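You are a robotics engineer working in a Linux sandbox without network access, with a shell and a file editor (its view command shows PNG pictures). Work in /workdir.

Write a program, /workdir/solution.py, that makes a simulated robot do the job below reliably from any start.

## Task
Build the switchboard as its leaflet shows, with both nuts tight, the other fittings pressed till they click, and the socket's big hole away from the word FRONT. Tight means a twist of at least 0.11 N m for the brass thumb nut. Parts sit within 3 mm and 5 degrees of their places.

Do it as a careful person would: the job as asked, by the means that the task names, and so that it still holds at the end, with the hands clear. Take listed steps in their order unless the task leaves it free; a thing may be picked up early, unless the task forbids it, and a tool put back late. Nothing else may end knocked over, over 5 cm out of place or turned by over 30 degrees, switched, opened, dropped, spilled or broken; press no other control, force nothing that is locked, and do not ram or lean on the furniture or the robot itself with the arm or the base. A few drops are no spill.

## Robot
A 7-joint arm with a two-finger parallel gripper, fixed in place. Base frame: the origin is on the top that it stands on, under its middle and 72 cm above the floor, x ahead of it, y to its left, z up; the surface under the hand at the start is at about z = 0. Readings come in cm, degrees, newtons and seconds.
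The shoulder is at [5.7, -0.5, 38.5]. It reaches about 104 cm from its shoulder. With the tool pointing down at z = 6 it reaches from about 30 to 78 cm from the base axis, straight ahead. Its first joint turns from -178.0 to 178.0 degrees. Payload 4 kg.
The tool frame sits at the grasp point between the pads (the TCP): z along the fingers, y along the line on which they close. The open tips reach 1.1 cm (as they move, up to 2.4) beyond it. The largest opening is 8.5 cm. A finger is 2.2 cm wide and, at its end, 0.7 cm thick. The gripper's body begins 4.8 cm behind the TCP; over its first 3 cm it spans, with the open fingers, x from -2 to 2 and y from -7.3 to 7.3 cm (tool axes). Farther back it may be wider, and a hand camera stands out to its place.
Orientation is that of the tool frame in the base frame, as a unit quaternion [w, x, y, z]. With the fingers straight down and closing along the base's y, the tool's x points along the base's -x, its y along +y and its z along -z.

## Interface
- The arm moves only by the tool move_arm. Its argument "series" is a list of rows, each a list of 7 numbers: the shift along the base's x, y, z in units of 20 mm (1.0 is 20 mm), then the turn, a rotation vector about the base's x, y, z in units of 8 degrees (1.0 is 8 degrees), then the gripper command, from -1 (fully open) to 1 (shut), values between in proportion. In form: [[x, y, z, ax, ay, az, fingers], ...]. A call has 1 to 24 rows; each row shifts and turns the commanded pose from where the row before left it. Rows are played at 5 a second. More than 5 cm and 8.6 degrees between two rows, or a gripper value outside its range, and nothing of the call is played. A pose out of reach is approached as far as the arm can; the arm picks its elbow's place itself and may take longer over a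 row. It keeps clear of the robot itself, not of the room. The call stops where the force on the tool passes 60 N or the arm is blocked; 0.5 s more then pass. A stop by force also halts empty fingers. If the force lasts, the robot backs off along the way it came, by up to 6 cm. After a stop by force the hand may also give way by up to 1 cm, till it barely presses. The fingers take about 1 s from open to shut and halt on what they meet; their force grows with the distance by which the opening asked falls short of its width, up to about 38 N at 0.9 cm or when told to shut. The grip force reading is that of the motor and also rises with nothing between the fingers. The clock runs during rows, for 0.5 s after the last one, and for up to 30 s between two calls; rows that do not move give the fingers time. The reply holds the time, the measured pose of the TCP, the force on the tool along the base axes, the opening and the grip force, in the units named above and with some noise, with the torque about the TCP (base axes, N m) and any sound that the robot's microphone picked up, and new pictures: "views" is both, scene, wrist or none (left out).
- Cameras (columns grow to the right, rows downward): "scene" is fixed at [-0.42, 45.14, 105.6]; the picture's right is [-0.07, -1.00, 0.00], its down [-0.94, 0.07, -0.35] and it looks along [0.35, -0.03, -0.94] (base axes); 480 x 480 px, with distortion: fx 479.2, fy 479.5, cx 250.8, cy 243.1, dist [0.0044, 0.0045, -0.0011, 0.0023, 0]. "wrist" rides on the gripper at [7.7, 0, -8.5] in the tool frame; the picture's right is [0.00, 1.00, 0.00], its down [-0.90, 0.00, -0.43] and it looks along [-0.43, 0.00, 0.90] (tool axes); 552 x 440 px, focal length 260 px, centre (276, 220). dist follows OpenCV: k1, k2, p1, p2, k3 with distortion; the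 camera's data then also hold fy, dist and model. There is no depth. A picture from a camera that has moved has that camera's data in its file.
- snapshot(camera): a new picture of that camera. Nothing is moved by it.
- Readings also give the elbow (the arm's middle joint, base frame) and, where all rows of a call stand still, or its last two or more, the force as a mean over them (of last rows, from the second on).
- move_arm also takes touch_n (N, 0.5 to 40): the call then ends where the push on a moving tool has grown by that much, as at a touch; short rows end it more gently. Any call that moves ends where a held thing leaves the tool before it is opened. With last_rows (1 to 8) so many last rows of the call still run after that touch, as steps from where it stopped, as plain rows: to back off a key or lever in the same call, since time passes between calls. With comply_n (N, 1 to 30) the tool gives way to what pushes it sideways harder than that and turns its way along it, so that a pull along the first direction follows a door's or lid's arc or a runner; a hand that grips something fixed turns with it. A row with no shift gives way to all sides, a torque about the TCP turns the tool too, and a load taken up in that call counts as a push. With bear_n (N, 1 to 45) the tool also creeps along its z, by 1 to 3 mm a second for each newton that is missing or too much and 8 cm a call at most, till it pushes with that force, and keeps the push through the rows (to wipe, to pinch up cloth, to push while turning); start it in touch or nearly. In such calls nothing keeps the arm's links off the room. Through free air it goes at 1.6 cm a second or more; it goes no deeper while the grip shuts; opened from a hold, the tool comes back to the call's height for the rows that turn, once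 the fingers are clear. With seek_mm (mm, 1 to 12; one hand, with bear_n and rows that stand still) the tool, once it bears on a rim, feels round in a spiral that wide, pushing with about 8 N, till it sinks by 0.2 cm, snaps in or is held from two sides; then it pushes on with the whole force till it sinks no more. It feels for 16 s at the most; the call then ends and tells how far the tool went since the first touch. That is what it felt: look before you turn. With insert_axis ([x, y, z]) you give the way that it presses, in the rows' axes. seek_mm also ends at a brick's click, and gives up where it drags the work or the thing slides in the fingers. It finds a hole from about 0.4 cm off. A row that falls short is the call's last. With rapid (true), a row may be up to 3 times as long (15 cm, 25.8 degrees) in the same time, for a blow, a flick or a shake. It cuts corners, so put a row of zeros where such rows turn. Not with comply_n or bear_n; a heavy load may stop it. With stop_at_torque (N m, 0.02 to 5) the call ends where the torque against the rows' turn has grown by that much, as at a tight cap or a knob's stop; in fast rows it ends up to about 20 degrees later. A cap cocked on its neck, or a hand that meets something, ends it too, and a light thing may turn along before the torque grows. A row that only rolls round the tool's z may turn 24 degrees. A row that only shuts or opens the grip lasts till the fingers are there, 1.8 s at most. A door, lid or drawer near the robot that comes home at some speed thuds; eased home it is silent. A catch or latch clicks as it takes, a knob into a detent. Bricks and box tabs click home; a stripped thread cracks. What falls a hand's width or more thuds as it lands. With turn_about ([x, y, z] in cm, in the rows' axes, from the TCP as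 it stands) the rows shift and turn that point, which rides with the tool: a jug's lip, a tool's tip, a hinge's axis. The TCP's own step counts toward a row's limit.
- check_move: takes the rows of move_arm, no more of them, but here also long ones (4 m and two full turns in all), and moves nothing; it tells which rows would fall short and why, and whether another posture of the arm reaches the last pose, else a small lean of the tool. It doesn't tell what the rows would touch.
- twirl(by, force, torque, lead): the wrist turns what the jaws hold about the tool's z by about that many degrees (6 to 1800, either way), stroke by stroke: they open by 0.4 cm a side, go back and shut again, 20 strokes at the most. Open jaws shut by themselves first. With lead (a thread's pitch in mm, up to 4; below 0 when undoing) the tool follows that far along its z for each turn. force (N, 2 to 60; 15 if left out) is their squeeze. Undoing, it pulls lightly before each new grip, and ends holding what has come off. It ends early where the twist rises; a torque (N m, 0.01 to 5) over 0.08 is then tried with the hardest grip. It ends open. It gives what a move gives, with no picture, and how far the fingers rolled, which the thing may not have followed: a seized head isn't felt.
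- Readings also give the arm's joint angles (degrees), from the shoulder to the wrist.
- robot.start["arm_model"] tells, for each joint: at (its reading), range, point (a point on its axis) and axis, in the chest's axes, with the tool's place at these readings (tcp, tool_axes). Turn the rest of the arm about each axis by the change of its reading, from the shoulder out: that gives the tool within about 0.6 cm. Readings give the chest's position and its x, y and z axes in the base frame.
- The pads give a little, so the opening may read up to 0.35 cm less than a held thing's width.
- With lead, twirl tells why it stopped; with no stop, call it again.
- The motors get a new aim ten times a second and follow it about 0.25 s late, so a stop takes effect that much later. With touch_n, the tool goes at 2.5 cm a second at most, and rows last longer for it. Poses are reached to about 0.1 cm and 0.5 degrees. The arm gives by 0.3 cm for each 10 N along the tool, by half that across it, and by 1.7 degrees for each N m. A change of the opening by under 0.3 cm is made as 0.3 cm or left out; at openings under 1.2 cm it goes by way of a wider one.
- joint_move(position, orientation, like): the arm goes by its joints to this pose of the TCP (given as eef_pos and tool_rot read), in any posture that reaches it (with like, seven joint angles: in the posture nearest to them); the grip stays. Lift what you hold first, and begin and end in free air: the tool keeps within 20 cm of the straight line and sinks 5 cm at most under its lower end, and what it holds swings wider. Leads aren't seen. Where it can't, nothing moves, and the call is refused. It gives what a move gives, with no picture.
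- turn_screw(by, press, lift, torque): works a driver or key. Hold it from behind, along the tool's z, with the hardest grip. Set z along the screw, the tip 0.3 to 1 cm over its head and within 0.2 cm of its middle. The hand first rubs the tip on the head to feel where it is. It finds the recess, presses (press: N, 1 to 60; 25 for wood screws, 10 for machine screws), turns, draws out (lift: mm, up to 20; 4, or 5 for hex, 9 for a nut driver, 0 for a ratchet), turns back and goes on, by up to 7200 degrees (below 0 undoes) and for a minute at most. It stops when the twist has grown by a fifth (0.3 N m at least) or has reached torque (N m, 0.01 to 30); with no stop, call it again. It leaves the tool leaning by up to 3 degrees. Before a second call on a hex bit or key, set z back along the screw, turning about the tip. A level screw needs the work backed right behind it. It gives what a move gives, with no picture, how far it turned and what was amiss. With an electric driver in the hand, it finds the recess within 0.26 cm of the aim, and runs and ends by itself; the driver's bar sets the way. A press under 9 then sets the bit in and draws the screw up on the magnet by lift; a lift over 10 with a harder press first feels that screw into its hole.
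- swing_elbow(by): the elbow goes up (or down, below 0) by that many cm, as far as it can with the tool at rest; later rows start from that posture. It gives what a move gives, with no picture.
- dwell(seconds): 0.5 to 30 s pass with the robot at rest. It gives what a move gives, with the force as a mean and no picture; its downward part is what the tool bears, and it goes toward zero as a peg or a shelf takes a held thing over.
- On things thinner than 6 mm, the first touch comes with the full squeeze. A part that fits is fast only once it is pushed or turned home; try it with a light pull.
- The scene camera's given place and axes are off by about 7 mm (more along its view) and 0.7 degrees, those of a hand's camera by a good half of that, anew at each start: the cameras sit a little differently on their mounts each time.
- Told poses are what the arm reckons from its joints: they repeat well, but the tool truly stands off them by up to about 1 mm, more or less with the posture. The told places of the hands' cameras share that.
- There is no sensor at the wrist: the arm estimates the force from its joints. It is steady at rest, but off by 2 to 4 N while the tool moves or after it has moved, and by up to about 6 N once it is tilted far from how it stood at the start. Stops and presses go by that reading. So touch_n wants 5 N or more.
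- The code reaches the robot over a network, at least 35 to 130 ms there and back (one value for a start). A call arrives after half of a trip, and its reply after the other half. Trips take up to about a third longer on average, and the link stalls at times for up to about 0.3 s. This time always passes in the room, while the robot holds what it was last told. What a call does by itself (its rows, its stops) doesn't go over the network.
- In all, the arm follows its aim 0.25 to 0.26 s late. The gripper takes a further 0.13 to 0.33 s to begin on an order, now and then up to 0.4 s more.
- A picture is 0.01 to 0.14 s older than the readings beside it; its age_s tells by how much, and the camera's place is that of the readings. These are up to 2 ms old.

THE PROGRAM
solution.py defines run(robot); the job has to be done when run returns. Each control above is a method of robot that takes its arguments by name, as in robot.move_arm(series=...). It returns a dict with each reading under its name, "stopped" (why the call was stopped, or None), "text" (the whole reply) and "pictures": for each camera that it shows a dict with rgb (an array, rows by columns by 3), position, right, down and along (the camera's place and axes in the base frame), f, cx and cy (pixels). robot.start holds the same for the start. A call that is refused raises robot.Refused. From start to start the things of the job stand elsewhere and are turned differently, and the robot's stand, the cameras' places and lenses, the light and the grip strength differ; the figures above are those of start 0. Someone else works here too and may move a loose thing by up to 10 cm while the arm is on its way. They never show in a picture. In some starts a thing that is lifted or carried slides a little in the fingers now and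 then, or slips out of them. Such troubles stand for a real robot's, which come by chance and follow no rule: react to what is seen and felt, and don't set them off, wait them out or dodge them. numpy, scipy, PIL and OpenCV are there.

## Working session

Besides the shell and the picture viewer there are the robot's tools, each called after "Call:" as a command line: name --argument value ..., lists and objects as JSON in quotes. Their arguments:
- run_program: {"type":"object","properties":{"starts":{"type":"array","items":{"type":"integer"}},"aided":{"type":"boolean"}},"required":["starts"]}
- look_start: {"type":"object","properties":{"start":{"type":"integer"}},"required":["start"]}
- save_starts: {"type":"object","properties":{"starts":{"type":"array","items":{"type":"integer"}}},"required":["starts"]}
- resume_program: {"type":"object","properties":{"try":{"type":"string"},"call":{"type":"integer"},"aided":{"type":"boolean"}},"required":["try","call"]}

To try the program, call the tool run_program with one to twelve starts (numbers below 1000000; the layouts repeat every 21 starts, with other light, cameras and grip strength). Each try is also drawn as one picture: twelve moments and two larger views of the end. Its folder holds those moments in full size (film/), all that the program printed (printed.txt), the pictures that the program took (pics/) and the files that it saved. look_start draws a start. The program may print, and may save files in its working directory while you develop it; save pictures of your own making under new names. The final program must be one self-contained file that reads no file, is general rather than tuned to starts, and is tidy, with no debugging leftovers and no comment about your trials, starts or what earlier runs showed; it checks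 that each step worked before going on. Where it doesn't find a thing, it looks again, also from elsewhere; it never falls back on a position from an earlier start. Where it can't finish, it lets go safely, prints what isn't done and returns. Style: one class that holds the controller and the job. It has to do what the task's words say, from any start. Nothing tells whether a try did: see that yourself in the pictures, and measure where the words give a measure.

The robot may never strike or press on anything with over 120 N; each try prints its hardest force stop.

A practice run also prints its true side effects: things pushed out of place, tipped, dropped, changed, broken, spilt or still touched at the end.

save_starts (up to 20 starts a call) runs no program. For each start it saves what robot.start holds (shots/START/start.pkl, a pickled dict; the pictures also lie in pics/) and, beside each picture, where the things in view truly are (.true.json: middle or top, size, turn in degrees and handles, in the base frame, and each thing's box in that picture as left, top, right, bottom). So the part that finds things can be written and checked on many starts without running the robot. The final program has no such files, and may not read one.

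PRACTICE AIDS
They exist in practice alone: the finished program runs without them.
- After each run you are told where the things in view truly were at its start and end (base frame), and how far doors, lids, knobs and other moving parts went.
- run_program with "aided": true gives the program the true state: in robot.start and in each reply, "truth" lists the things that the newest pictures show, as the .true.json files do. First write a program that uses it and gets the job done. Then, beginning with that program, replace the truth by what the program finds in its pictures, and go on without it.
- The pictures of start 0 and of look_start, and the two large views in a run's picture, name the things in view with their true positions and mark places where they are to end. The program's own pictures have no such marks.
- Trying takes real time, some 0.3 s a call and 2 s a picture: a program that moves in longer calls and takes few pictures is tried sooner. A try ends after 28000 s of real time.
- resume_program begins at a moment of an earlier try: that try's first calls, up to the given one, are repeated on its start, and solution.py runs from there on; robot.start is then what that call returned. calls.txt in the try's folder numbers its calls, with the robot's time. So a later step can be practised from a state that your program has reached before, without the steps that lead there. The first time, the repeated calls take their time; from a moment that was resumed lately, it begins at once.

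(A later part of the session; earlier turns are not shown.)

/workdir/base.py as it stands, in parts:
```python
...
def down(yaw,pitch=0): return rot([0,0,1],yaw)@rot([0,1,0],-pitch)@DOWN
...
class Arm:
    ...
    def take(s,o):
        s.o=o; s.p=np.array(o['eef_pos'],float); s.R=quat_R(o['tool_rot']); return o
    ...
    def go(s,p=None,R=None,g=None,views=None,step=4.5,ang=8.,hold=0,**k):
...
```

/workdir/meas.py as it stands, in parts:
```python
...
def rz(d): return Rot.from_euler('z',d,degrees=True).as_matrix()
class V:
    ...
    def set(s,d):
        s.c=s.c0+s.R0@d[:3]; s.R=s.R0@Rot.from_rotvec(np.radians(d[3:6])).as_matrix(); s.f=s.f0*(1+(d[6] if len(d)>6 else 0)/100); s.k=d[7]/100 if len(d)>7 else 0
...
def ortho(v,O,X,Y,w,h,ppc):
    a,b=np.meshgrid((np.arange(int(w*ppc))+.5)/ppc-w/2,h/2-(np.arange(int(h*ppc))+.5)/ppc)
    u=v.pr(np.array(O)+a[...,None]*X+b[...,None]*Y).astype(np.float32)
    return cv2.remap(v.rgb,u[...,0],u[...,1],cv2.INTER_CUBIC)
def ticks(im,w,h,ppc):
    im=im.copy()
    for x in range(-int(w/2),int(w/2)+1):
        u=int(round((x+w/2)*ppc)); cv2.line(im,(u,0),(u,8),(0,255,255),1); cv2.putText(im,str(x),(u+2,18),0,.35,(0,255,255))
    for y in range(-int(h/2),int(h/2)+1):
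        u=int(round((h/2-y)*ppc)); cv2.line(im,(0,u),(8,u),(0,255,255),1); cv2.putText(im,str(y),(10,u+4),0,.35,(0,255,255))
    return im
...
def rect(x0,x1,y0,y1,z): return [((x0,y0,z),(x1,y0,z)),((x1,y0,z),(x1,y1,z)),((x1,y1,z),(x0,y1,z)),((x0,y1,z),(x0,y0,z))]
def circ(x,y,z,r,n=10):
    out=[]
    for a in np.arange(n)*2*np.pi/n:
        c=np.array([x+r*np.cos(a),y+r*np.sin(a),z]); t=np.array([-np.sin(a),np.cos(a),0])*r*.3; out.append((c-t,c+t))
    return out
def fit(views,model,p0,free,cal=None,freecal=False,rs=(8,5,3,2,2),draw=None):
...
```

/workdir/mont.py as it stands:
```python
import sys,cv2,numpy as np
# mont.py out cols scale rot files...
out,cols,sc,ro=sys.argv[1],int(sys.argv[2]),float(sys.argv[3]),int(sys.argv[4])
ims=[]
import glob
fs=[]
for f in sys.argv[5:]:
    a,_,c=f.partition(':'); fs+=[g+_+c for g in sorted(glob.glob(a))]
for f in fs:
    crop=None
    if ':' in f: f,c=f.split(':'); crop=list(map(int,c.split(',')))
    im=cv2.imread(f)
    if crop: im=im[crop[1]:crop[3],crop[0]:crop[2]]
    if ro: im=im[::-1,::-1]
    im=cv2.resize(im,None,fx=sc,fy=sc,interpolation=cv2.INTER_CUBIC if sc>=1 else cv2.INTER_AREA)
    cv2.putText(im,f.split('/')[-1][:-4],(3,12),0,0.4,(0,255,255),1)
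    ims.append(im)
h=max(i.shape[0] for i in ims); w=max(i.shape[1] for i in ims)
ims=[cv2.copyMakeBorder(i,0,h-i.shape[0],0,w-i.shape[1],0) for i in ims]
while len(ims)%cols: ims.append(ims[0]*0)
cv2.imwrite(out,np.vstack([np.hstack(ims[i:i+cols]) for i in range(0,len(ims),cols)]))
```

View /workdir/v/a.png

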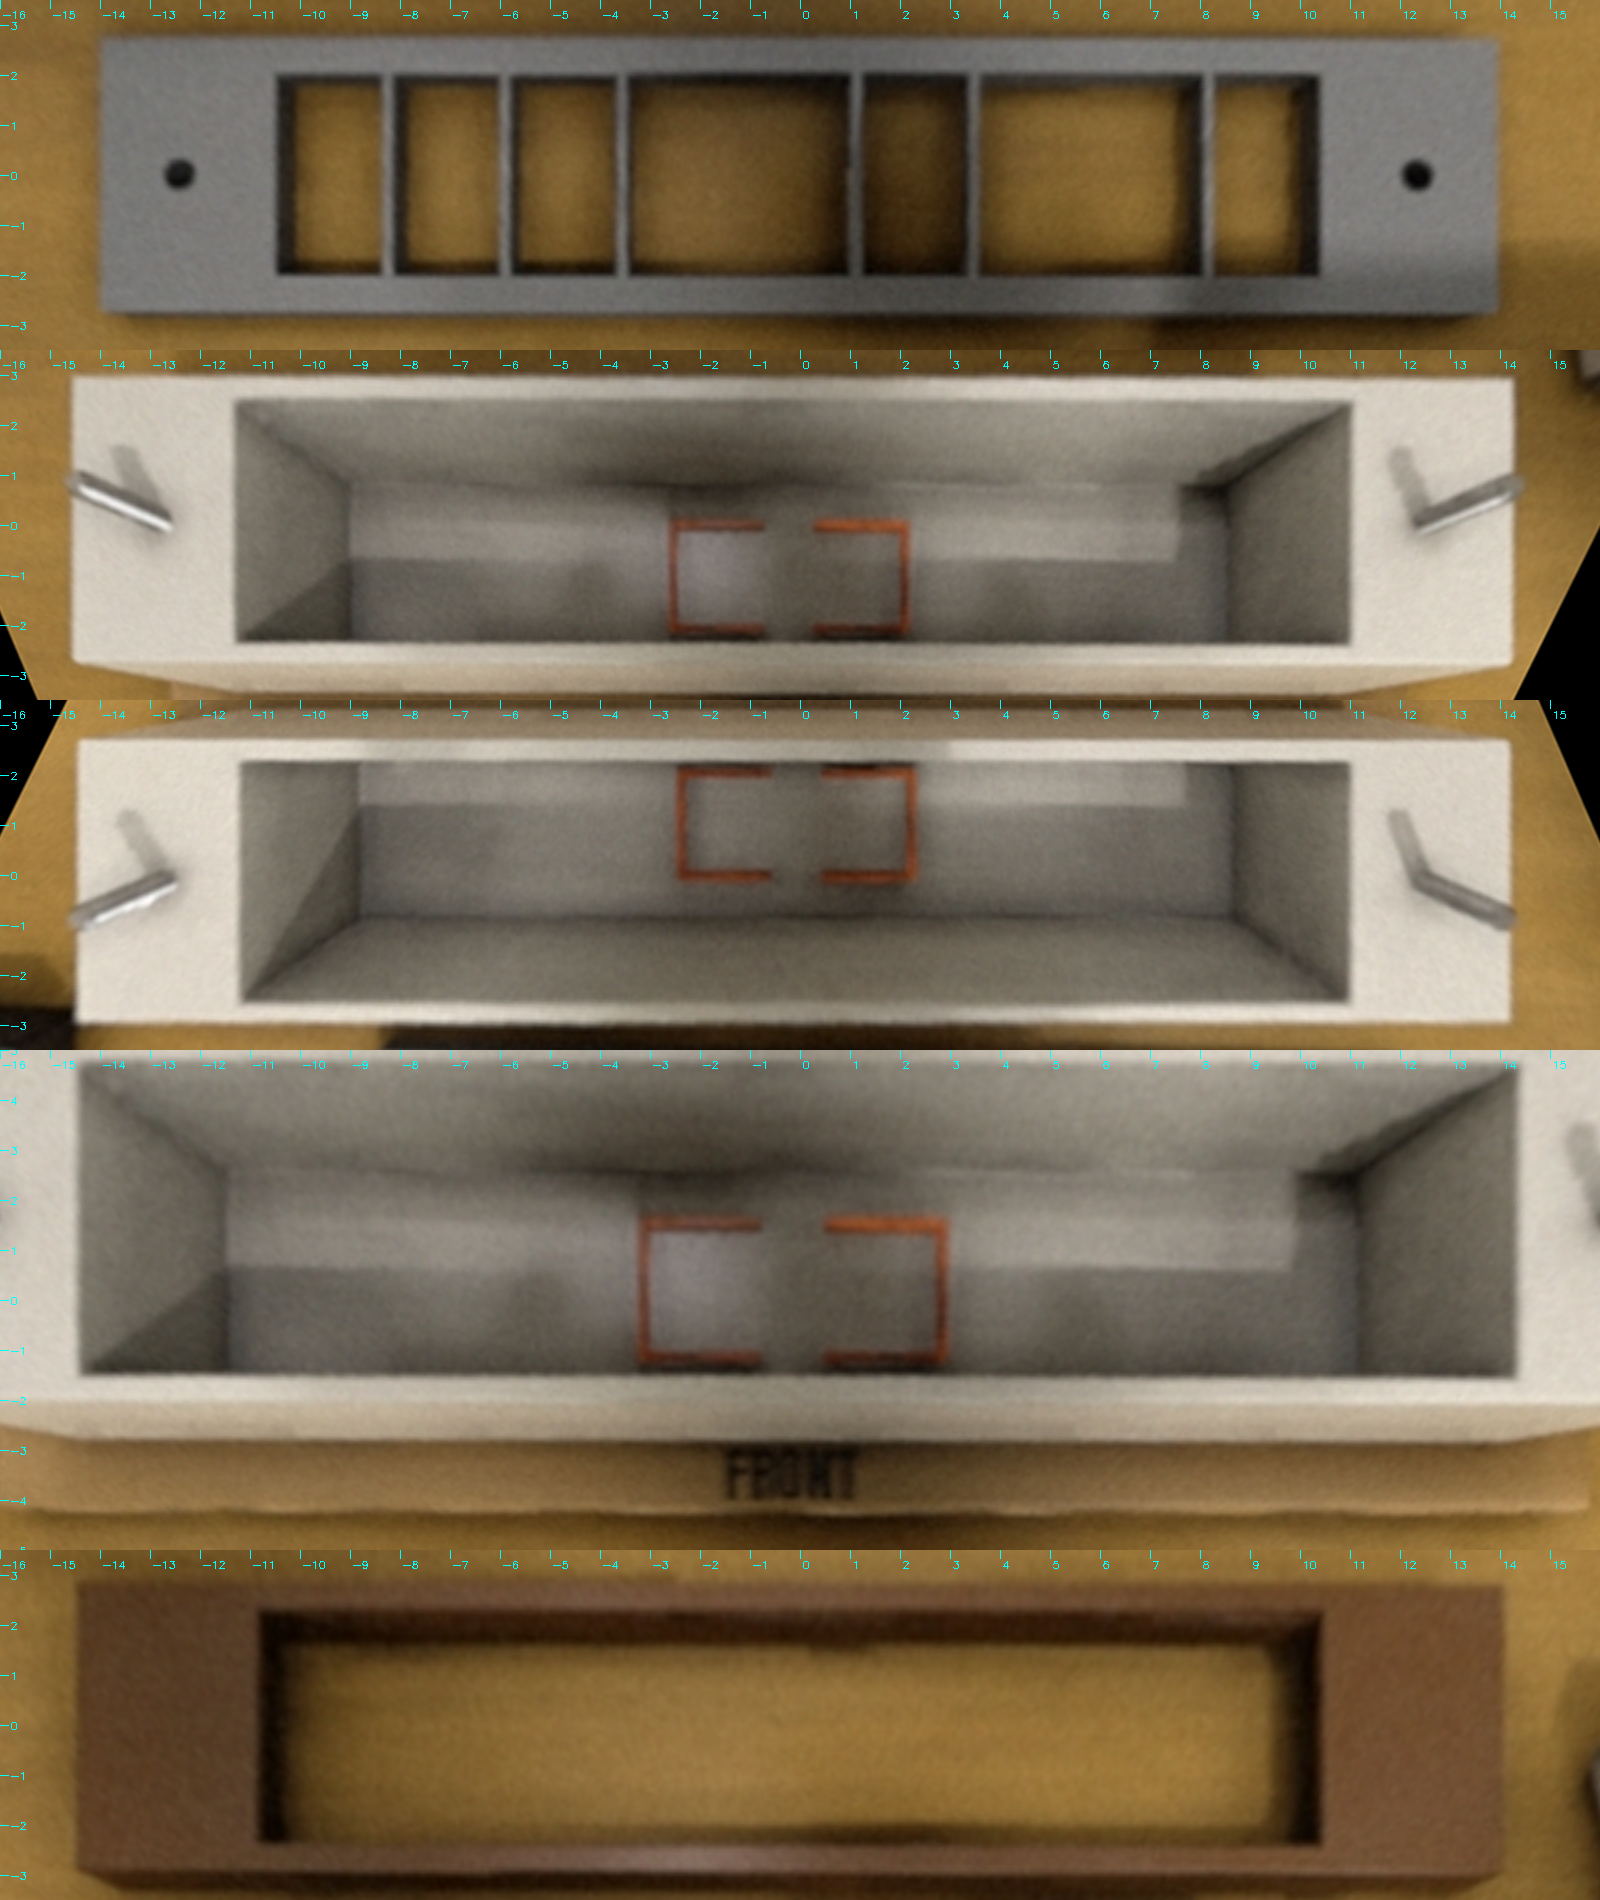

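```bash
cd /workdir; cat > m2.py <<'E'
from meas import *
cal=np.load('cal0.npy')
def place(lines,x,y,yaw):
    R=rz(yaw); return [(R@np.array(a,float)+[x,y,0],R@np.array(b,float)+[x,y,0]) for a,b in lines]
def grid(p):
    l=rect(-p['L']/2,p['L']/2,-p['W']/2,p['W']/2,p['h'])
    e=np.array([0,1,2,3,5,6,8,9])-4.5
    for a,b in zip(e,e[1:]): l+=rect(a*p['P']+p['b']/2,b*p['P']-p['b']/2,-p['w']/2,p['w']/2,p['h'])
    l+=circ(p['hx'],0,p['h'],p['hr'],6)+circ(-p['hx'],0,p['h'],p['hr'],6)
    return place(l,p['x'],p['y'],p['yaw'])
def base(p): return place(rect(-p['BL']/2,p['BL']/2,-p['BW']/2,p['BW']/2,p['H'])+rect(-p['bl']/2,p['bl']/2,-p['bw']/2,p['bw']/2,p['H']),p['bx'],p['by'],p['byaw'])
p=dict(x=20.09,y=32.37,yaw=-90.08,L=28,W=5.5,h=.8,P=2.335,b=.22,w=4.04,hx=12.4,hr=.3,BL=28,BW=5.5,H=5.7,bl=21.8,bw=4.7,bx=29.6,by=35.45,byaw=-88)
G=[VS[i] for i in (10,11,12,0,40)]
p,_=fit(G,lambda p:(grid(p),np.eye(3),np.zeros(3)),p,'x y yaw L W P b w hx hr'.split(),cal=cal,rs=(3,2,2))
B=[VS[i] for i in (0,1,2,3,4,5,6,7,8,9,40,41)]
p,_=fit(B,lambda p:(base(p),np.eye(3),np.zeros(3)),p,'bx by byaw BL BW H bl bw'.split(),cal=cal,rs=(5,3,2,2))
p,c=fit(B,lambda p:(base(p),np.eye(3),np.zeros(3)),p,'bx by byaw BL BW bl bw'.split(),cal=cal,freecal=True,rs=(3,2,2))
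A=[VS[i] for i in (0,1,2,10,11,12,40,41,5,8)]
f=lambda p:(base(p)+grid(p),np.eye(3),np.zeros(3))
p,c=fit(A,f,p,'x y yaw P b w hx hr bx by byaw BL BW H bl bw L W'.split(),cal=cal,freecal=True,rs=(3,2,2))
np.save('cal1.npy',c)
p2,c2=fit(A,f,p,'x y yaw P b w hx hr bx by byaw BL BW H bl bw L W'.split(),cal=np.r_[c,0,0],freecal=True,rs=(3,2,2))
pickle.dump(p,open('p1.pkl','wb'))
for v in B: fit([v],lambda p:(base(p),np.eye(3),np.zeros(3)),p,'bx by byaw'.split(),cal=c,rs=(3,2,2))
E
python3 m2.py
```

```text
n 529 med 0.163 {'x': 20.092, 'y': 32.377, 'yaw': -90.091, 'L': 27.979, 'W': 5.515, 'P': 2.345, 'b': 0.216, 'w': 4.066, 'hx': 12.423, 'hr': 0.283} cal 
n 738 med 0.413 {'bx': 29.528, 'by': 35.445, 'byaw': -88.2, 'BL': 28.391, 'BW': 5.62, 'H': 5.601, 'bl': 22.031, 'bw': 4.805} cal 
n 746 med 0.253 {'bx': 29.555, 'by': 35.427, 'byaw': -88.371, 'BL': 28.515, 'BW': 5.666, 'bl': 22.12, 'bw': 4.838} cal [ 0.16   0.013  0.547 -0.466  0.352  0.493]
n 1530 med 0.266 {'x': 20.087, 'y': 32.384, 'yaw': -90.251, 'P': 2.353, 'b': 0.229, 'w': 4.076, 'hx': 12.443, 'hr': 0.299, 'bx': 29.56, 'by': 35.454, 'byaw': -88.31, 'BL': 28.425, 'BW': 5.62, 'H': 5.607, 'bl': 22.056, 'bw': 4.829, 'L': 28.052, 'W': 5.544} cal [ 0.158  0.097  0.629 -0.171  0.361  0.36 ]
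n 1529 med 0.26 {'x': 20.087, 'y': 32.384, 'yaw': -90.246, 'P': 2.353, 'b': 0.231, 'w': 4.078, 'hx': 12.437, 'hr': 0.3, 'bx': 29.56, 'by': 35.453, 'byaw': -88.318, 'BL': 28.436, 'BW': 5.627, 'H': 5.598, 'bl': 22.056, 'bw': 4.835, 'L': 28.048, 'W': 5.546} cal [ 0.155  0.099  0.668 -0.16   0.374  0.354 -0.273  0.101]
n 96 med 0.141 {'bx': 29.58, 'by': 35.456, 'byaw': -88.252} cal 
n 73 med 0.24 {'bx': 29.536, 'by': 35.518, 'byaw': -88.179} cal 
n 76 med 0.233 {'bx': 29.559, 'by': 35.511, 'byaw': -88.433} cal 
n 98 med 0.215 {'bx': 29.54, 'by': 35.445, 'byaw': -88.162} cal 
n 56 med 0.293 {'bx': 29.586, 'by': 35.331, 'byaw': -88.175} cal 
n 73 med 0.152 {'bx': 29.565, 'by': 35.442, 'byaw': -88.336} cal 
n 45 med 0.116 {'bx': 29.469, 'by': 35.464, 'byaw': -88.337} cal 
n 56 med 0.23 {'bx': 29.528, 'by': 35.584, 'byaw': -88.288} cal 
n 33 med 0.182 {'bx': 29.536, 'by': 35.473, 'byaw': -88.13} cal 
n 41 med 0.181 {'bx': 29.496, 'by': 35.383, 'byaw': -88.201} cal 
n 61 med 0.117 {'bx': 29.543, 'by': 35.438, 'byaw': -88.362} cal 
n 47 med 0.115 {'bx': 29.554, 'by': 35.365, 'byaw': -88.266} cal 
```

```bash
cd /workdir; cat base.py > solution.py; cat >> solution.py <<'E'
import pickle
def run(robot):
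    a=Arm(robot); log=[]
    def st(tag,o=None):
        o=a.take(o); print(tag,o['t'],o['eef_pos'],o['tool_rot'],o['ft_force'],o['grip_width'])
    a.go([40,5,36],down(0)); a.go([33,35,30]); a.go([31,35,12])
    for i in range(3): st('dwell',robot.dwell(seconds=.5))
    for i in range(3): st('zero',robot.move_arm(series=[[0,0,0,0,0,0,-1]]))
    for d in (.02,.02,.02,.05,.05,.1,.1,-.1,-.1,-.02,-.02,-.02,1,-1,1,-1):
        st('dx %g'%d,robot.move_arm(series=[[d/2,0,0,0,0,0,-1]]))
    st('dwell',robot.dwell(seconds=.5))
    for d in (.1,.1,.1,.3,.3,-.3,-.3,-.1,-.1,5,-5):
        st('rz %g'%d,robot.move_arm(series=[[0,0,0,0,0,d/8,-1]]))
    for d in (.1,.1,.3,-.3,-.1,5,-5):
        st('ry %g'%d,robot.move_arm(series=[[0,0,0,0,d/8,0,-1]]))
    def shot(tag,p,R):
        o=a.go(p,R,views='wrist',hold=4); log.append((tag,o))
    c=np.array([27,35,0.])
    for y in (40,0,-45,-90,-135,-180,-220):
        R=down(y); shot('b',c+[0,0,14]-2*R[:,0],R)
    for y,t in ((-180,-20),(-90,-20),(0,-20),(0,15),(-90,15)):
        R=down(y,t); shot('b',c+[0,0,17]-2*R[:,0],R)
    shot('b',[29,47,10],down(-90));shot('b',[29,35,10],down(-90));shot('b',[29,23,10],down(-90))
    shot('b',[31,23,10],down(0));shot('b',[31,35,10],down(0));shot('b',[31,47,10],down(0))
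    shot('b',[31,35,30],down(0,-15))
    pickle.dump(log,open('log.pkl','wb'))
E
```

```text
(no output)
```

Call:
run_program --starts '[0]'

```text
start 0: the program ran to its end; ended at 95 s after 63 calls; force stops 0; side effects: none; picture: runs/006_start0/film.png
truly, at the start (base frame, cm): switchboard base middle [29.6, 35.3, 3.7], turned -88.0 degrees; grid frame middle [20.1, 32.2, 0.4], turned -90.0 degrees; terminal block middle [27.1, 70.2, 0.8], turned -75.0 degrees; brass thumb nut middle [36.0, 64.8, 0.5], turned -4.0 degrees; brass thumb nut middle [21.4, 11.8, 0.5], turned -52.0 degrees; rocker module middle [21.6, 56.6, 1.1], turned -92.0 degrees; rocker module middle [52.7, 77.3, 1.1], turned -58.0 degrees; rocker module middle [38.2, 12.5, 1.1], turned -80.0 degrees; fan regulator module middle [12.4, 49.5, 2.3], turned 51.0 degrees; red indicator module middle [52.8, 8.8, 1.1], turned 133.0 degrees; socket module middle [23.9, 79.8, 1.8], turned 77.0 degrees; black charger module middle [39.7, 59.4, 1.1], turned 55.0 degrees; cover plate middle [40.1, 31.5, 0.7], turned -90.0 degrees; regulator knob middle [12.2, 35.5, 0.8], turned -139.0 degrees; arcade stick leaflet middle [58.1, -20.5, 13.3], turned -90.0 degrees; ball top middle [38.8, -2.2, 1.6], turned -90.0 degrees
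truly, at the end (base frame, cm): switchboard base middle [29.6, 35.3, 3.7], turned -88.0 degrees; grid frame middle [20.1, 32.2, 0.4], turned -90.0 degrees; terminal block middle [27.1, 70.2, 0.8], turned -75.0 degrees; brass thumb nut middle [36.0, 64.8, 0.5], turned -4.0 degrees; brass thumb nut middle [21.4, 11.8, 0.5], turned -52.0 degrees; rocker module middle [21.6, 56.6, 1.1], turned -92.0 degrees; rocker module middle [52.7, 77.3, 1.1], turned -58.0 degrees; rocker module middle [38.2, 12.5, 1.1], turned -80.0 degrees; fan regulator module middle [12.4, 49.5, 2.3], turned 51.0 degrees; red indicator module middle [52.8, 8.8, 1.1], turned 133.0 degrees; socket module middle [23.9, 79.8, 1.8], turned 77.0 degrees; black charger module middle [39.7, 59.4, 1.1], turned 55.0 degrees; cover plate middle [40.1, 31.5, 0.7], turned -90.0 degrees; regulator knob middle [12.2, 35.5, 0.8], turned -139.0 degrees; switchboard leaflet middle [57.0, 45.8, 13.3], turned -88.0 degrees; steel thumb nut middle [28.8, 3.5, 0.5], turned -90.0 degrees
3, 48.4, 43.3, 79.7] None
go [28.41 33.59 14.  ] -> [28.39 33.53 14.01] err [-0.02 -0.06  0.01] 0.29 F [-1.3, 0.4, 0.5] w 8.53 [33.5, 41.8, -33.1, 113.2, 37.8, 36.4, 43.4] None
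go [27. 33. 14.] -> [27.08 33.01 14.06] err [0.08 0.01 0.06] 0.26 F [-1.9, 0.9, -0.2] w 8.53 [42.1, 37.9, -21.2, 115.7, 25.0, 31.0, 9.1] None
go [25.59 33.59 14.  ] -> [25.5  33.62 13.96] err [-0.09  0.03 -0.04] 0.12 F [0.1, -2.0, 1.3] w 8.53 [53.8, 35.8, -8.3, 116.9, 10.7, 27.9, -24.9] None
go [25. 35. 14.] -> [25.06 34.96 14.03] err [ 0.06 -0.04  0.03] 0.16 F [-0.7, 0.3, 2.0] w 8.53 [63.8, 35.9, 3.7, 115.5, -4.6, 28.7, -56.8] None
go [25.47 36.29 14.  ] -> [25.48 36.31 13.99] err [ 0.01  0.02 -0.01] 0.26 F [2.0, -0.4, 3.8] w 8.53 [72.1, 37.5, 14.9, 112.9, -17.2, 31.9, -85.5] None
go [25.12 35.   16.32] -> [25.12 35.   16.36] err [-0.    0.    0.04] 0.14 F [-0.1, -0.3, 1.6] w 8.53 [96.9, 34.7, 28.8, 123.0, 9.1, 20.1, -81.8] None
go [27.   33.12 16.32] -> [26.99 33.09 16.37] err [-0.01 -0.03  0.05] 0.37 F [0.6, 2.3, 3.3] w 8.53 [19.5, 35.5, -37.1, 131.1, 65.5, 8.1, -22.5] None
go [28.88 35.   16.32] -> [28.91 34.94 16.36] err [ 0.03 -0.06  0.04] 0.04 F [-0.9, 0.9, 2.5] w 8.53 [8.3, 72.8, -79.1, 96.4, 53.3, 74.6, 83.6] None
go [28.93 35.   17.52] -> [28.95 35.04 17.55] err [0.02 0.04 0.03] 0.39 F [-0.5, 1.4, 1.8] w 8.53 [25.2, 54.3, -68.2, 116.0, 75.6, 68.0, 47.9] None
go [27.   33.07 17.52] -> [27.03 33.14 17.49] err [ 0.03  0.07 -0.03] 0.29 F [0.4, 2.1, 2.4] w 8.53 [30.6, 52.2, -54.6, 100.7, 47.0, 70.2, -14.3] None
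go [29 47 10] -> [28.98 46.97 10.01] err [-0.02 -0.03  0.01] 0.38 F [0.5, 0.1, 1.5] w 8.53 [35.9, 63.6, -52.1, 89.2, 57.3, 56.8, -16.1] None
go [29 35 10] -> [29.02 34.97 10.05] err [ 0.02 -0.03  0.05] 0.3 F [-1.3, 0.3, 1.5] w 8.53 [24.5, 56.4, -50.8, 110.6, 62.5, 46.8, -21.7] None
go [29 23 10] -> [29.07 22.98 10.03] err [ 0.07 -0.02  0.03] 0.23 F [0.0, 1.3, 2.2] w 8.53 [11.7, 50.0, -47.6, 128.6, 72.4, 36.4, -25.4] None
go [31 23 10] -> [30.94 23.06 10.  ] err [-0.06  0.06  0.  ] 0.23 F [-0.2, 0.8, 3.2] w 8.53 [3.4, 58.5, -60.0, 125.8, 76.6, 49.3, 64.7] None
go [31 35 10] -> [30.99 34.95 10.02] err [-0.01 -0.05  0.02] 0.23 F [-0.1, 0.7, 1.6] w 8.53 [18.2, 63.0, -60.6, 108.6, 69.5, 55.9, 67.0] None
go [31 47 10] -> [31.   47.03 10.02] err [0.   0.03 0.02] 0.36 F [-0.8, 1.0, 1.4] w 8.53 [31.6, 69.2, -61.2, 86.6, 65.0, 64.6, 72.6] None
go [31 35 30] -> [31.01 34.99 29.97] err [ 0.01 -0.01 -0.03] 0.21 F [0.5, 0.1, 1.2] w 8.53 [7.9, 55.5, -81.1, 88.3, 40.1, 83.4, 90.2] None
```

```bash
cd /workdir; head -44 runs/006_start0/printed.txt | cut -c1-130; cat > m3.py <<'E'
from meas import *
exec(open('m2.py').read().split("p=dict")[0].split("\n",1)[1])
p=pickle.load(open('p1.pkl','rb')); c=np.load('cal1.npy')
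L2=pickle.load(open('runs/006_start0/log.pkl','rb')); A=[V(o['pictures']['wrist']) for t,o in L2]
f=lambda p:(base(p)+grid(p),np.eye(3),np.zeros(3))
p,c=fit(A[:12]+A[-1:],f,p,'x y yaw P b w hx hr bx by byaw BL BW H bl bw L W'.split(),cal=c,freecal=True,rs=(3,2,2))
np.save('cal2.npy',c);pickle.dump(p,open('p2.pkl','wb'))
for v,(t,o) in zip(A,L2): print(o['joint angles'],end=' ');fit([v],lambda p:(base(p),np.eye(3),np.zeros(3)),p,'bx by byaw'.split(),cal=c,rs=(3,2,2))
E
python3 m3.py
```

```text
go [40  5 36] -> [39.93  5.05 36.02] err [-0.07  0.05  0.02] 0.26 F [0.0, -0.5, 2.6] w 8.53 [-48.4, 24.2, -77.3, 105.5, 25.3, 70.6
go [33 35 30] -> [33.15 34.91 30.08] err [ 0.15 -0.09  0.08] 0.16 F [0.3, 0.3, 1.8] w 8.53 [16.1, 36.1, -57.7, 95.1, 32.7, 67.4, 9
go [31 35 12] -> [30.98 35.07 11.97] err [-0.02  0.07 -0.03] 0.0 F [-0.3, 1.3, 1.9] w 8.53 [27.3, 49.8, -42.1, 108.5, 50.0, 42.1, 
dwell 7.8 [30.98, 35.06, 11.96] [0.001, 0.0, 1.0, 0.0] [-0.2, 1.1, 1.8] 8.53
dwell 8.9 [30.98, 35.06, 11.96] [0.001, 0.0, 1.0, 0.0] [-0.5, 1.2, 1.8] 8.53
dwell 10.0 [30.98, 35.06, 11.96] [0.001, 0.0, 1.0, 0.0] [0.0, 1.1, 1.8] 8.53
zero 10.9 [30.98, 35.06, 11.96] [0.001, 0.0, 1.0, 0.0] [-0.3, 1.0, 1.8] 8.53
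zero 11.7 [30.98, 35.06, 11.96] [0.001, 0.0, 1.0, 0.0] [-0.4, 1.0, 1.9] 8.53
zero 12.5 [30.98, 35.06, 11.96] [0.001, 0.0, 1.0, 0.0] [-0.5, 1.0, 2.2] 8.53
dx 0.02 13.3 [30.98, 35.06, 11.96] [0.001, 0.0, 1.0, 0.0] [-0.2, 0.9, 2.0] 8.53
dx 0.02 14.2 [30.98, 35.06, 11.96] [0.001, 0.0, 1.0, 0.0] [-0.4, 0.8, 1.8] 8.53
dx 0.02 15.1 [31.1, 35.05, 11.98] [0.001, 0.0, 1.0, 0.0] [-1.5, 2.4, 2.1] 8.53
dx 0.05 15.9 [31.08, 35.05, 11.97] [0.001, 0.0, 1.0, 0.0] [-1.3, 2.0, 1.9] 8.53
dx 0.05 16.7 [31.19, 35.07, 11.97] [0.001, 0.0, 1.0, 0.0] [-2.1, 3.1, 1.4] 8.53
dx 0.1 17.5 [31.3, 35.04, 11.97] [0.001, 0.0, 1.0, 0.0] [-1.0, 3.3, 1.2] 8.53
dx 0.1 18.3 [31.4, 35.07, 11.97] [0.001, 0.0, 1.0, 0.0] [-0.5, 2.4, 0.7] 8.53
dx -0.1 19.1 [31.29, 35.05, 11.93] [0.001, 0.0, 1.0, 0.0] [0.6, 2.8, 0.3] 8.53
dx -0.1 19.9 [31.13, 35.07, 11.94] [0.001, 0.0, 1.0, 0.0] [1.1, 1.5, 0.7] 8.53
dx -0.02 20.8 [31.14, 35.07, 11.94] [0.001, 0.0, 1.0, 0.0] [1.0, 1.8, 0.7] 8.53
dx -0.02 21.6 [31.14, 35.06, 11.93] [0.001, 0.0, 1.0, 0.0] [0.9, 1.5, 0.8] 8.53
dx -0.02 22.4 [31.14, 35.06, 11.94] [0.001, 0.0, 1.0, 0.0] [1.0, 1.6, 0.6] 8.53
dx 1 23.2 [32.07, 35.06, 11.93] [0.0, 0.0, 1.0, 0.0] [0.3, 0.0, 1.8] 8.53
dx -1 24.0 [31.16, 35.06, 11.92] [0.001, 0.0, 1.0, 0.0] [-1.0, 0.0, 2.9] 8.53
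dx 1 24.9 [32.07, 35.05, 11.91] [0.0, 0.0, 1.0, 0.001] [0.6, -0.6, 2.6] 8.53
dx -1 25.8 [31.14, 35.05, 11.94] [0.001, 0.0, 1.0, 0.0] [0.0, 0.7, 2.3] 8.53
dwell 27.0 [31.13, 35.05, 11.93] [0.001, 0.0, 1.0, 0.0] [-0.2, 0.6, 2.1] 8.53
rz 0.1 27.8 [31.14, 35.05, 11.94] [0.001, 0.0, 1.0, 0.0] [-0.1, 0.7, 2.1] 8.53
rz 0.1 28.6 [31.14, 35.05, 11.94] [0.001, 0.0, 1.0, 0.0] [-0.1, 0.8, 2.1] 8.53
rz 0.1 29.4 [31.14, 35.05, 11.94] [0.001, -0.004, 1.0, 0.0] [-0.3, 0.0, 1.1] 8.53
rz 0.3 30.2 [31.13, 35.05, 11.93] [0.001, -0.004, 1.0, 0.0] [0.0, 0.0, 1.1] 8.53
rz 0.3 31.1 [31.14, 35.05, 11.94] [0.001, -0.009, 1.0, 0.0] [0.8, -0.3, 1.2] 8.53
rz -0.3 31.9 [31.13, 35.04, 11.91] [0.0, -0.004, 1.0, 0.0] [1.3, 0.1, 2.2] 8.53
rz -0.3 32.7 [31.14, 35.05, 11.93] [0.001, -0.004, 1.0, 0.0] [1.6, 0.1, 2.2] 8.53
rz -0.1 33.5 [31.14, 35.05, 11.92] [0.0, -0.004, 1.0, 0.0] [1.3, -0.3, 2.2] 8.53
rz -0.1 34.3 [31.13, 35.05, 11.91] [0.0, 0.0, 1.0, 0.0] [2.3, 0.8, 3.9] 8.53
rz 5 35.3 [31.14, 35.07, 11.95] [0.001, -0.044, 0.999, 0.001] [-0.7, 0.9, 2.0] 8.53
rz -5 36.1 [31.11, 35.06, 11.92] [0.0, -0.002, 1.0, 0.0] [-0.7, -0.8, 2.4] 8.53
ry 0.1 36.9 [31.11, 35.08, 11.93] [0.0, -0.002, 1.0, 0.0] [-0.7, -0.8, 2.2] 8.53
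ry 0.1 37.7 [31.1, 35.07, 11.92] [0.0, -0.002, 1.0, 0.0] [-0.6, -0.7, 2.4] 8.53
ry 0.3 38.5 [31.11, 35.08, 11.92] [-0.004, -0.002, 1.0, 0.001] [-1.6, 0.6, 1.1] 8.53
ry -0.3 39.4 [31.11, 35.07, 11.92] [-0.004, -0.002, 1.0, 0.001] [-1.5, 0.7, 1.1] 8.53
ry -0.1 41.0 [30.98, 35.06, 11.85] [-0.002, -0.002, 1.0, 0.0] [-1.6, 0.0, 0.6] 8.53
ry 5 41.8 [31.05, 35.01, 11.91] [-0.042, -0.003, 0.999, -0.001] [1.4, 0.4, 2.5] 8.53
ry -5 42.6 [31.01, 35.01, 11.91] [-0.002, -0.001, 1.0, -0.002] [-0.8, 1.1, 1.0] 8.53
n 2510 med 0.177 {'x': 20.113, 'y': 32.398, 'yaw': -90.285, 'P': 2.346, 'b': 0.241, 'w': 4.051, 'hx': -70.394, 'hr': 41.657, 'bx': 29.54, 'by': 35.433, 'byaw': -88.389, 'BL': 28.267, 'BW': 5.629, 'H': 5.617, 'bl': 21.907, 'bw': 4.791, 'L': 27.975, 'W': 5.527} cal [ 0.066  0.13   0.689 -0.063  0.5    0.521]
[24.8, 51.8, -52.8, 108.5, 55.0, 49.4, 113.2] n 89 med 0.175 {'bx': 29.519, 'by': 35.443, 'byaw': -88.391} cal 
[27.4, 47.1, -44.5, 110.3, 48.4, 43.3, 79.7] n 93 med 0.146 {'bx': 29.56, 'by': 35.433, 'byaw': -88.417} cal 
[33.5, 41.8, -33.1, 113.2, 37.8, 36.4, 43.4] n 89 med 0.172 {'bx': 29.552, 'by': 35.439, 'byaw': -88.424} cal 
[42.1, 37.9, -21.2, 115.7, 25.0, 31.0, 9.1] n 83 med 0.104 {'bx': 29.533, 'by': 35.458, 'byaw': -88.4} cal 
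[53.8, 35.8, -8.3, 116.9, 10.7, 27.9, -24.9] n 78 med 0.257 {'bx': 29.524, 'by': 35.456, 'byaw': -88.388} cal 
[63.8, 35.9, 3.7, 115.5, -4.6, 28.7, -56.8] n 96 med 0.172 {'bx': 29.543, 'by': 35.414, 'byaw': -88.366} cal 
[72.1, 37.5, 14.9, 112.9, -17.2, 31.9, -85.5] n 76 med 0.207 {'bx': 29.543, 'by': 35.421, 'byaw': -88.381} cal 
[96.9, 34.7, 28.8, 123.0, 9.1, 20.1, -81.8] n 96 med 0.13 {'bx': 29.538, 'by': 35.409, 'byaw': -88.373} cal 
[19.5, 35.5, -37.1, 131.1, 65.5, 8.1, -22.5] n 96 med 0.126 {'bx': 29.53, 'by': 35.47, 'byaw': -88.354} cal 
[8.3, 72.8, -79.1, 96.4, 53.3, 74.6, 83.6] n 76 med 0.121 {'bx': 29.557, 'by': 35.437, 'byaw': -88.371} cal 
[25.2, 54.3, -68.2, 116.0, 75.6, 68.0, 47.9] n 96 med 0.159 {'bx': 29.541, 'by': 35.434, 'byaw': -88.419} cal 
[30.6, 52.2, -54.6, 100.7, 47.0, 70.2, -14.3] n 73 med 0.086 {'bx': 29.544, 'by': 35.461, 'byaw': -88.374} cal 
[35.9, 63.6, -52.1, 89.2, 57.3, 56.8, -16.1] n 64 med 0.209 {'bx': 29.507, 'by': 35.513, 'byaw': -88.382} cal 
[24.5, 56.4, -50.8, 110.6, 62.5, 46.8, -21.7] n 82 med 0.244 {'bx': 29.542, 'by': 35.487, 'byaw': -88.369} cal 
[11.7, 50.0, -47.6, 128.6, 72.4, 36.4, -25.4] n 40 med 0.186 {'bx': 29.514, 'by': 35.426, 'byaw': -88.366} cal 
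[3.4, 58.5, -60.0, 125.8, 76.6, 49.3, 64.7] n 42 med 0.205 {'bx': 29.574, 'by': 35.374, 'byaw': -88.373} cal 
[18.2, 63.0, -60.6, 108.6, 69.5, 55.9, 67.0] n 74 med 0.189 {'bx': 29.532, 'by': 35.441, 'byaw': -88.383} cal 
[31.6, 69.2, -61.2, 86.6, 65.0, 64.6, 72.6] n 40 med 0.121 {'bx': 29.539, 'by': 35.471, 'byaw': -88.482} cal 
[7.9, 55.5, -81.1, 88.3, 40.1, 83.4, 90.2] n 96 med 0.223 {'bx': 29.57, 'by': 35.424, 'byaw': -88.348} cal 
```

```bash
cd /workdir; cat > m4.py <<'E'
from meas import *
c=np.load('cal2.npy')
for v in VS: v.set(c)
def rx(d): return Rot.from_euler('x',d,degrees=True).as_matrix()
def ry(d): return Rot.from_euler('y',d,degrees=True).as_matrix()
ims=[]
def O(i,o,yaw,w=7,h=7):
    R=rz(yaw); return ticks(ortho(VS[i],o,R[:,0],R[:,1],w,h,50),w,h,50)
def side(i,o,yaw,w=7,h=7):
    R=rz(yaw); return ticks(ortho(VS[i],o,R[:,0],np.array([0,0,1.]),w,h,50),w,h,50)
r1=[O(21,[21.6,56.7,2.3],-92),O(19,[21.6,56.7,2.3],-92),O(34,[39.7,59.5,2.3],55),O(42,[52.8,8.9,2.3],133)]
r2=[O(16,[12.4,49.65,3.6],51),O(18,[12.4,49.65,3.6],51),O(13,[12.2,35.65,1.5],0),O(30,[36,64.9,.9],0)]
R=rz(-88.39); b=np.array([29.54,35.43,0])
r3=[side(6,b-12.4*R[:,0]+[0,0,5],-88.39),side(7,b+12.4*R[:,0]+[0,0,5],-88.39),O(8,b+12.4*R[:,0]+[0,0,7.4],-88.39),O(28,[23.9,79.9,3.6],77)]
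R=rz(51)
r4=[side(10,np.array([12.4,49.65,2])+R[:,0]*2.3,141),side(15,np.array([12.4,49.65,2])-R[:,1]*2.25,51),side(15,np.array([12.4,49.65,2])-R[:,0]*2.3,141),O(24,[27.1,70.3,1.5],-75)]
cv2.imwrite('v/a.png',np.vstack([np.hstack(r) for r in (r1,r2,r3,r4)])[...,::-1])
p=dict(x=0,y=0,z=1.3,l=2.85,w=1.3)
Rb=rz(-88.39)
def seat(p): return rect(-p['l'],p['l'],-p['w'],p['w'],p['z']),Rb,b+Rb@[p['x'],p['y'],0]
def cover(p): return rect(-p['L'],p['L'],-p['W'],p['W'],1.3)+rect(-p['l'],p['l'],-p['w'],p['w'],1.3),rz(p['yaw']),np.array([p['x'],p['y'],0])
fit([VS[i] for i in (36,1,2,41)],cover,dict(x=40.1,y=31.65,yaw=-90,L=14.3,W=2.9,l=10.6,w=2.32),'x y yaw L W l w'.split(),cal=c,rs=(4,3,2,2))
E
python3 m4.py; python3 mont.py v/b.png 3 2.4 0 "d0/4[5-9]fingw.png:160,230,392,440" "d0/45fings.png:300,0,480,210" 
```

```text
n 290 med 0.454 {'x': 40.005, 'y': 31.682, 'yaw': -90.218, 'L': 14.268, 'W': 2.921, 'l': 10.63, 'w': 2.342} cal 
```

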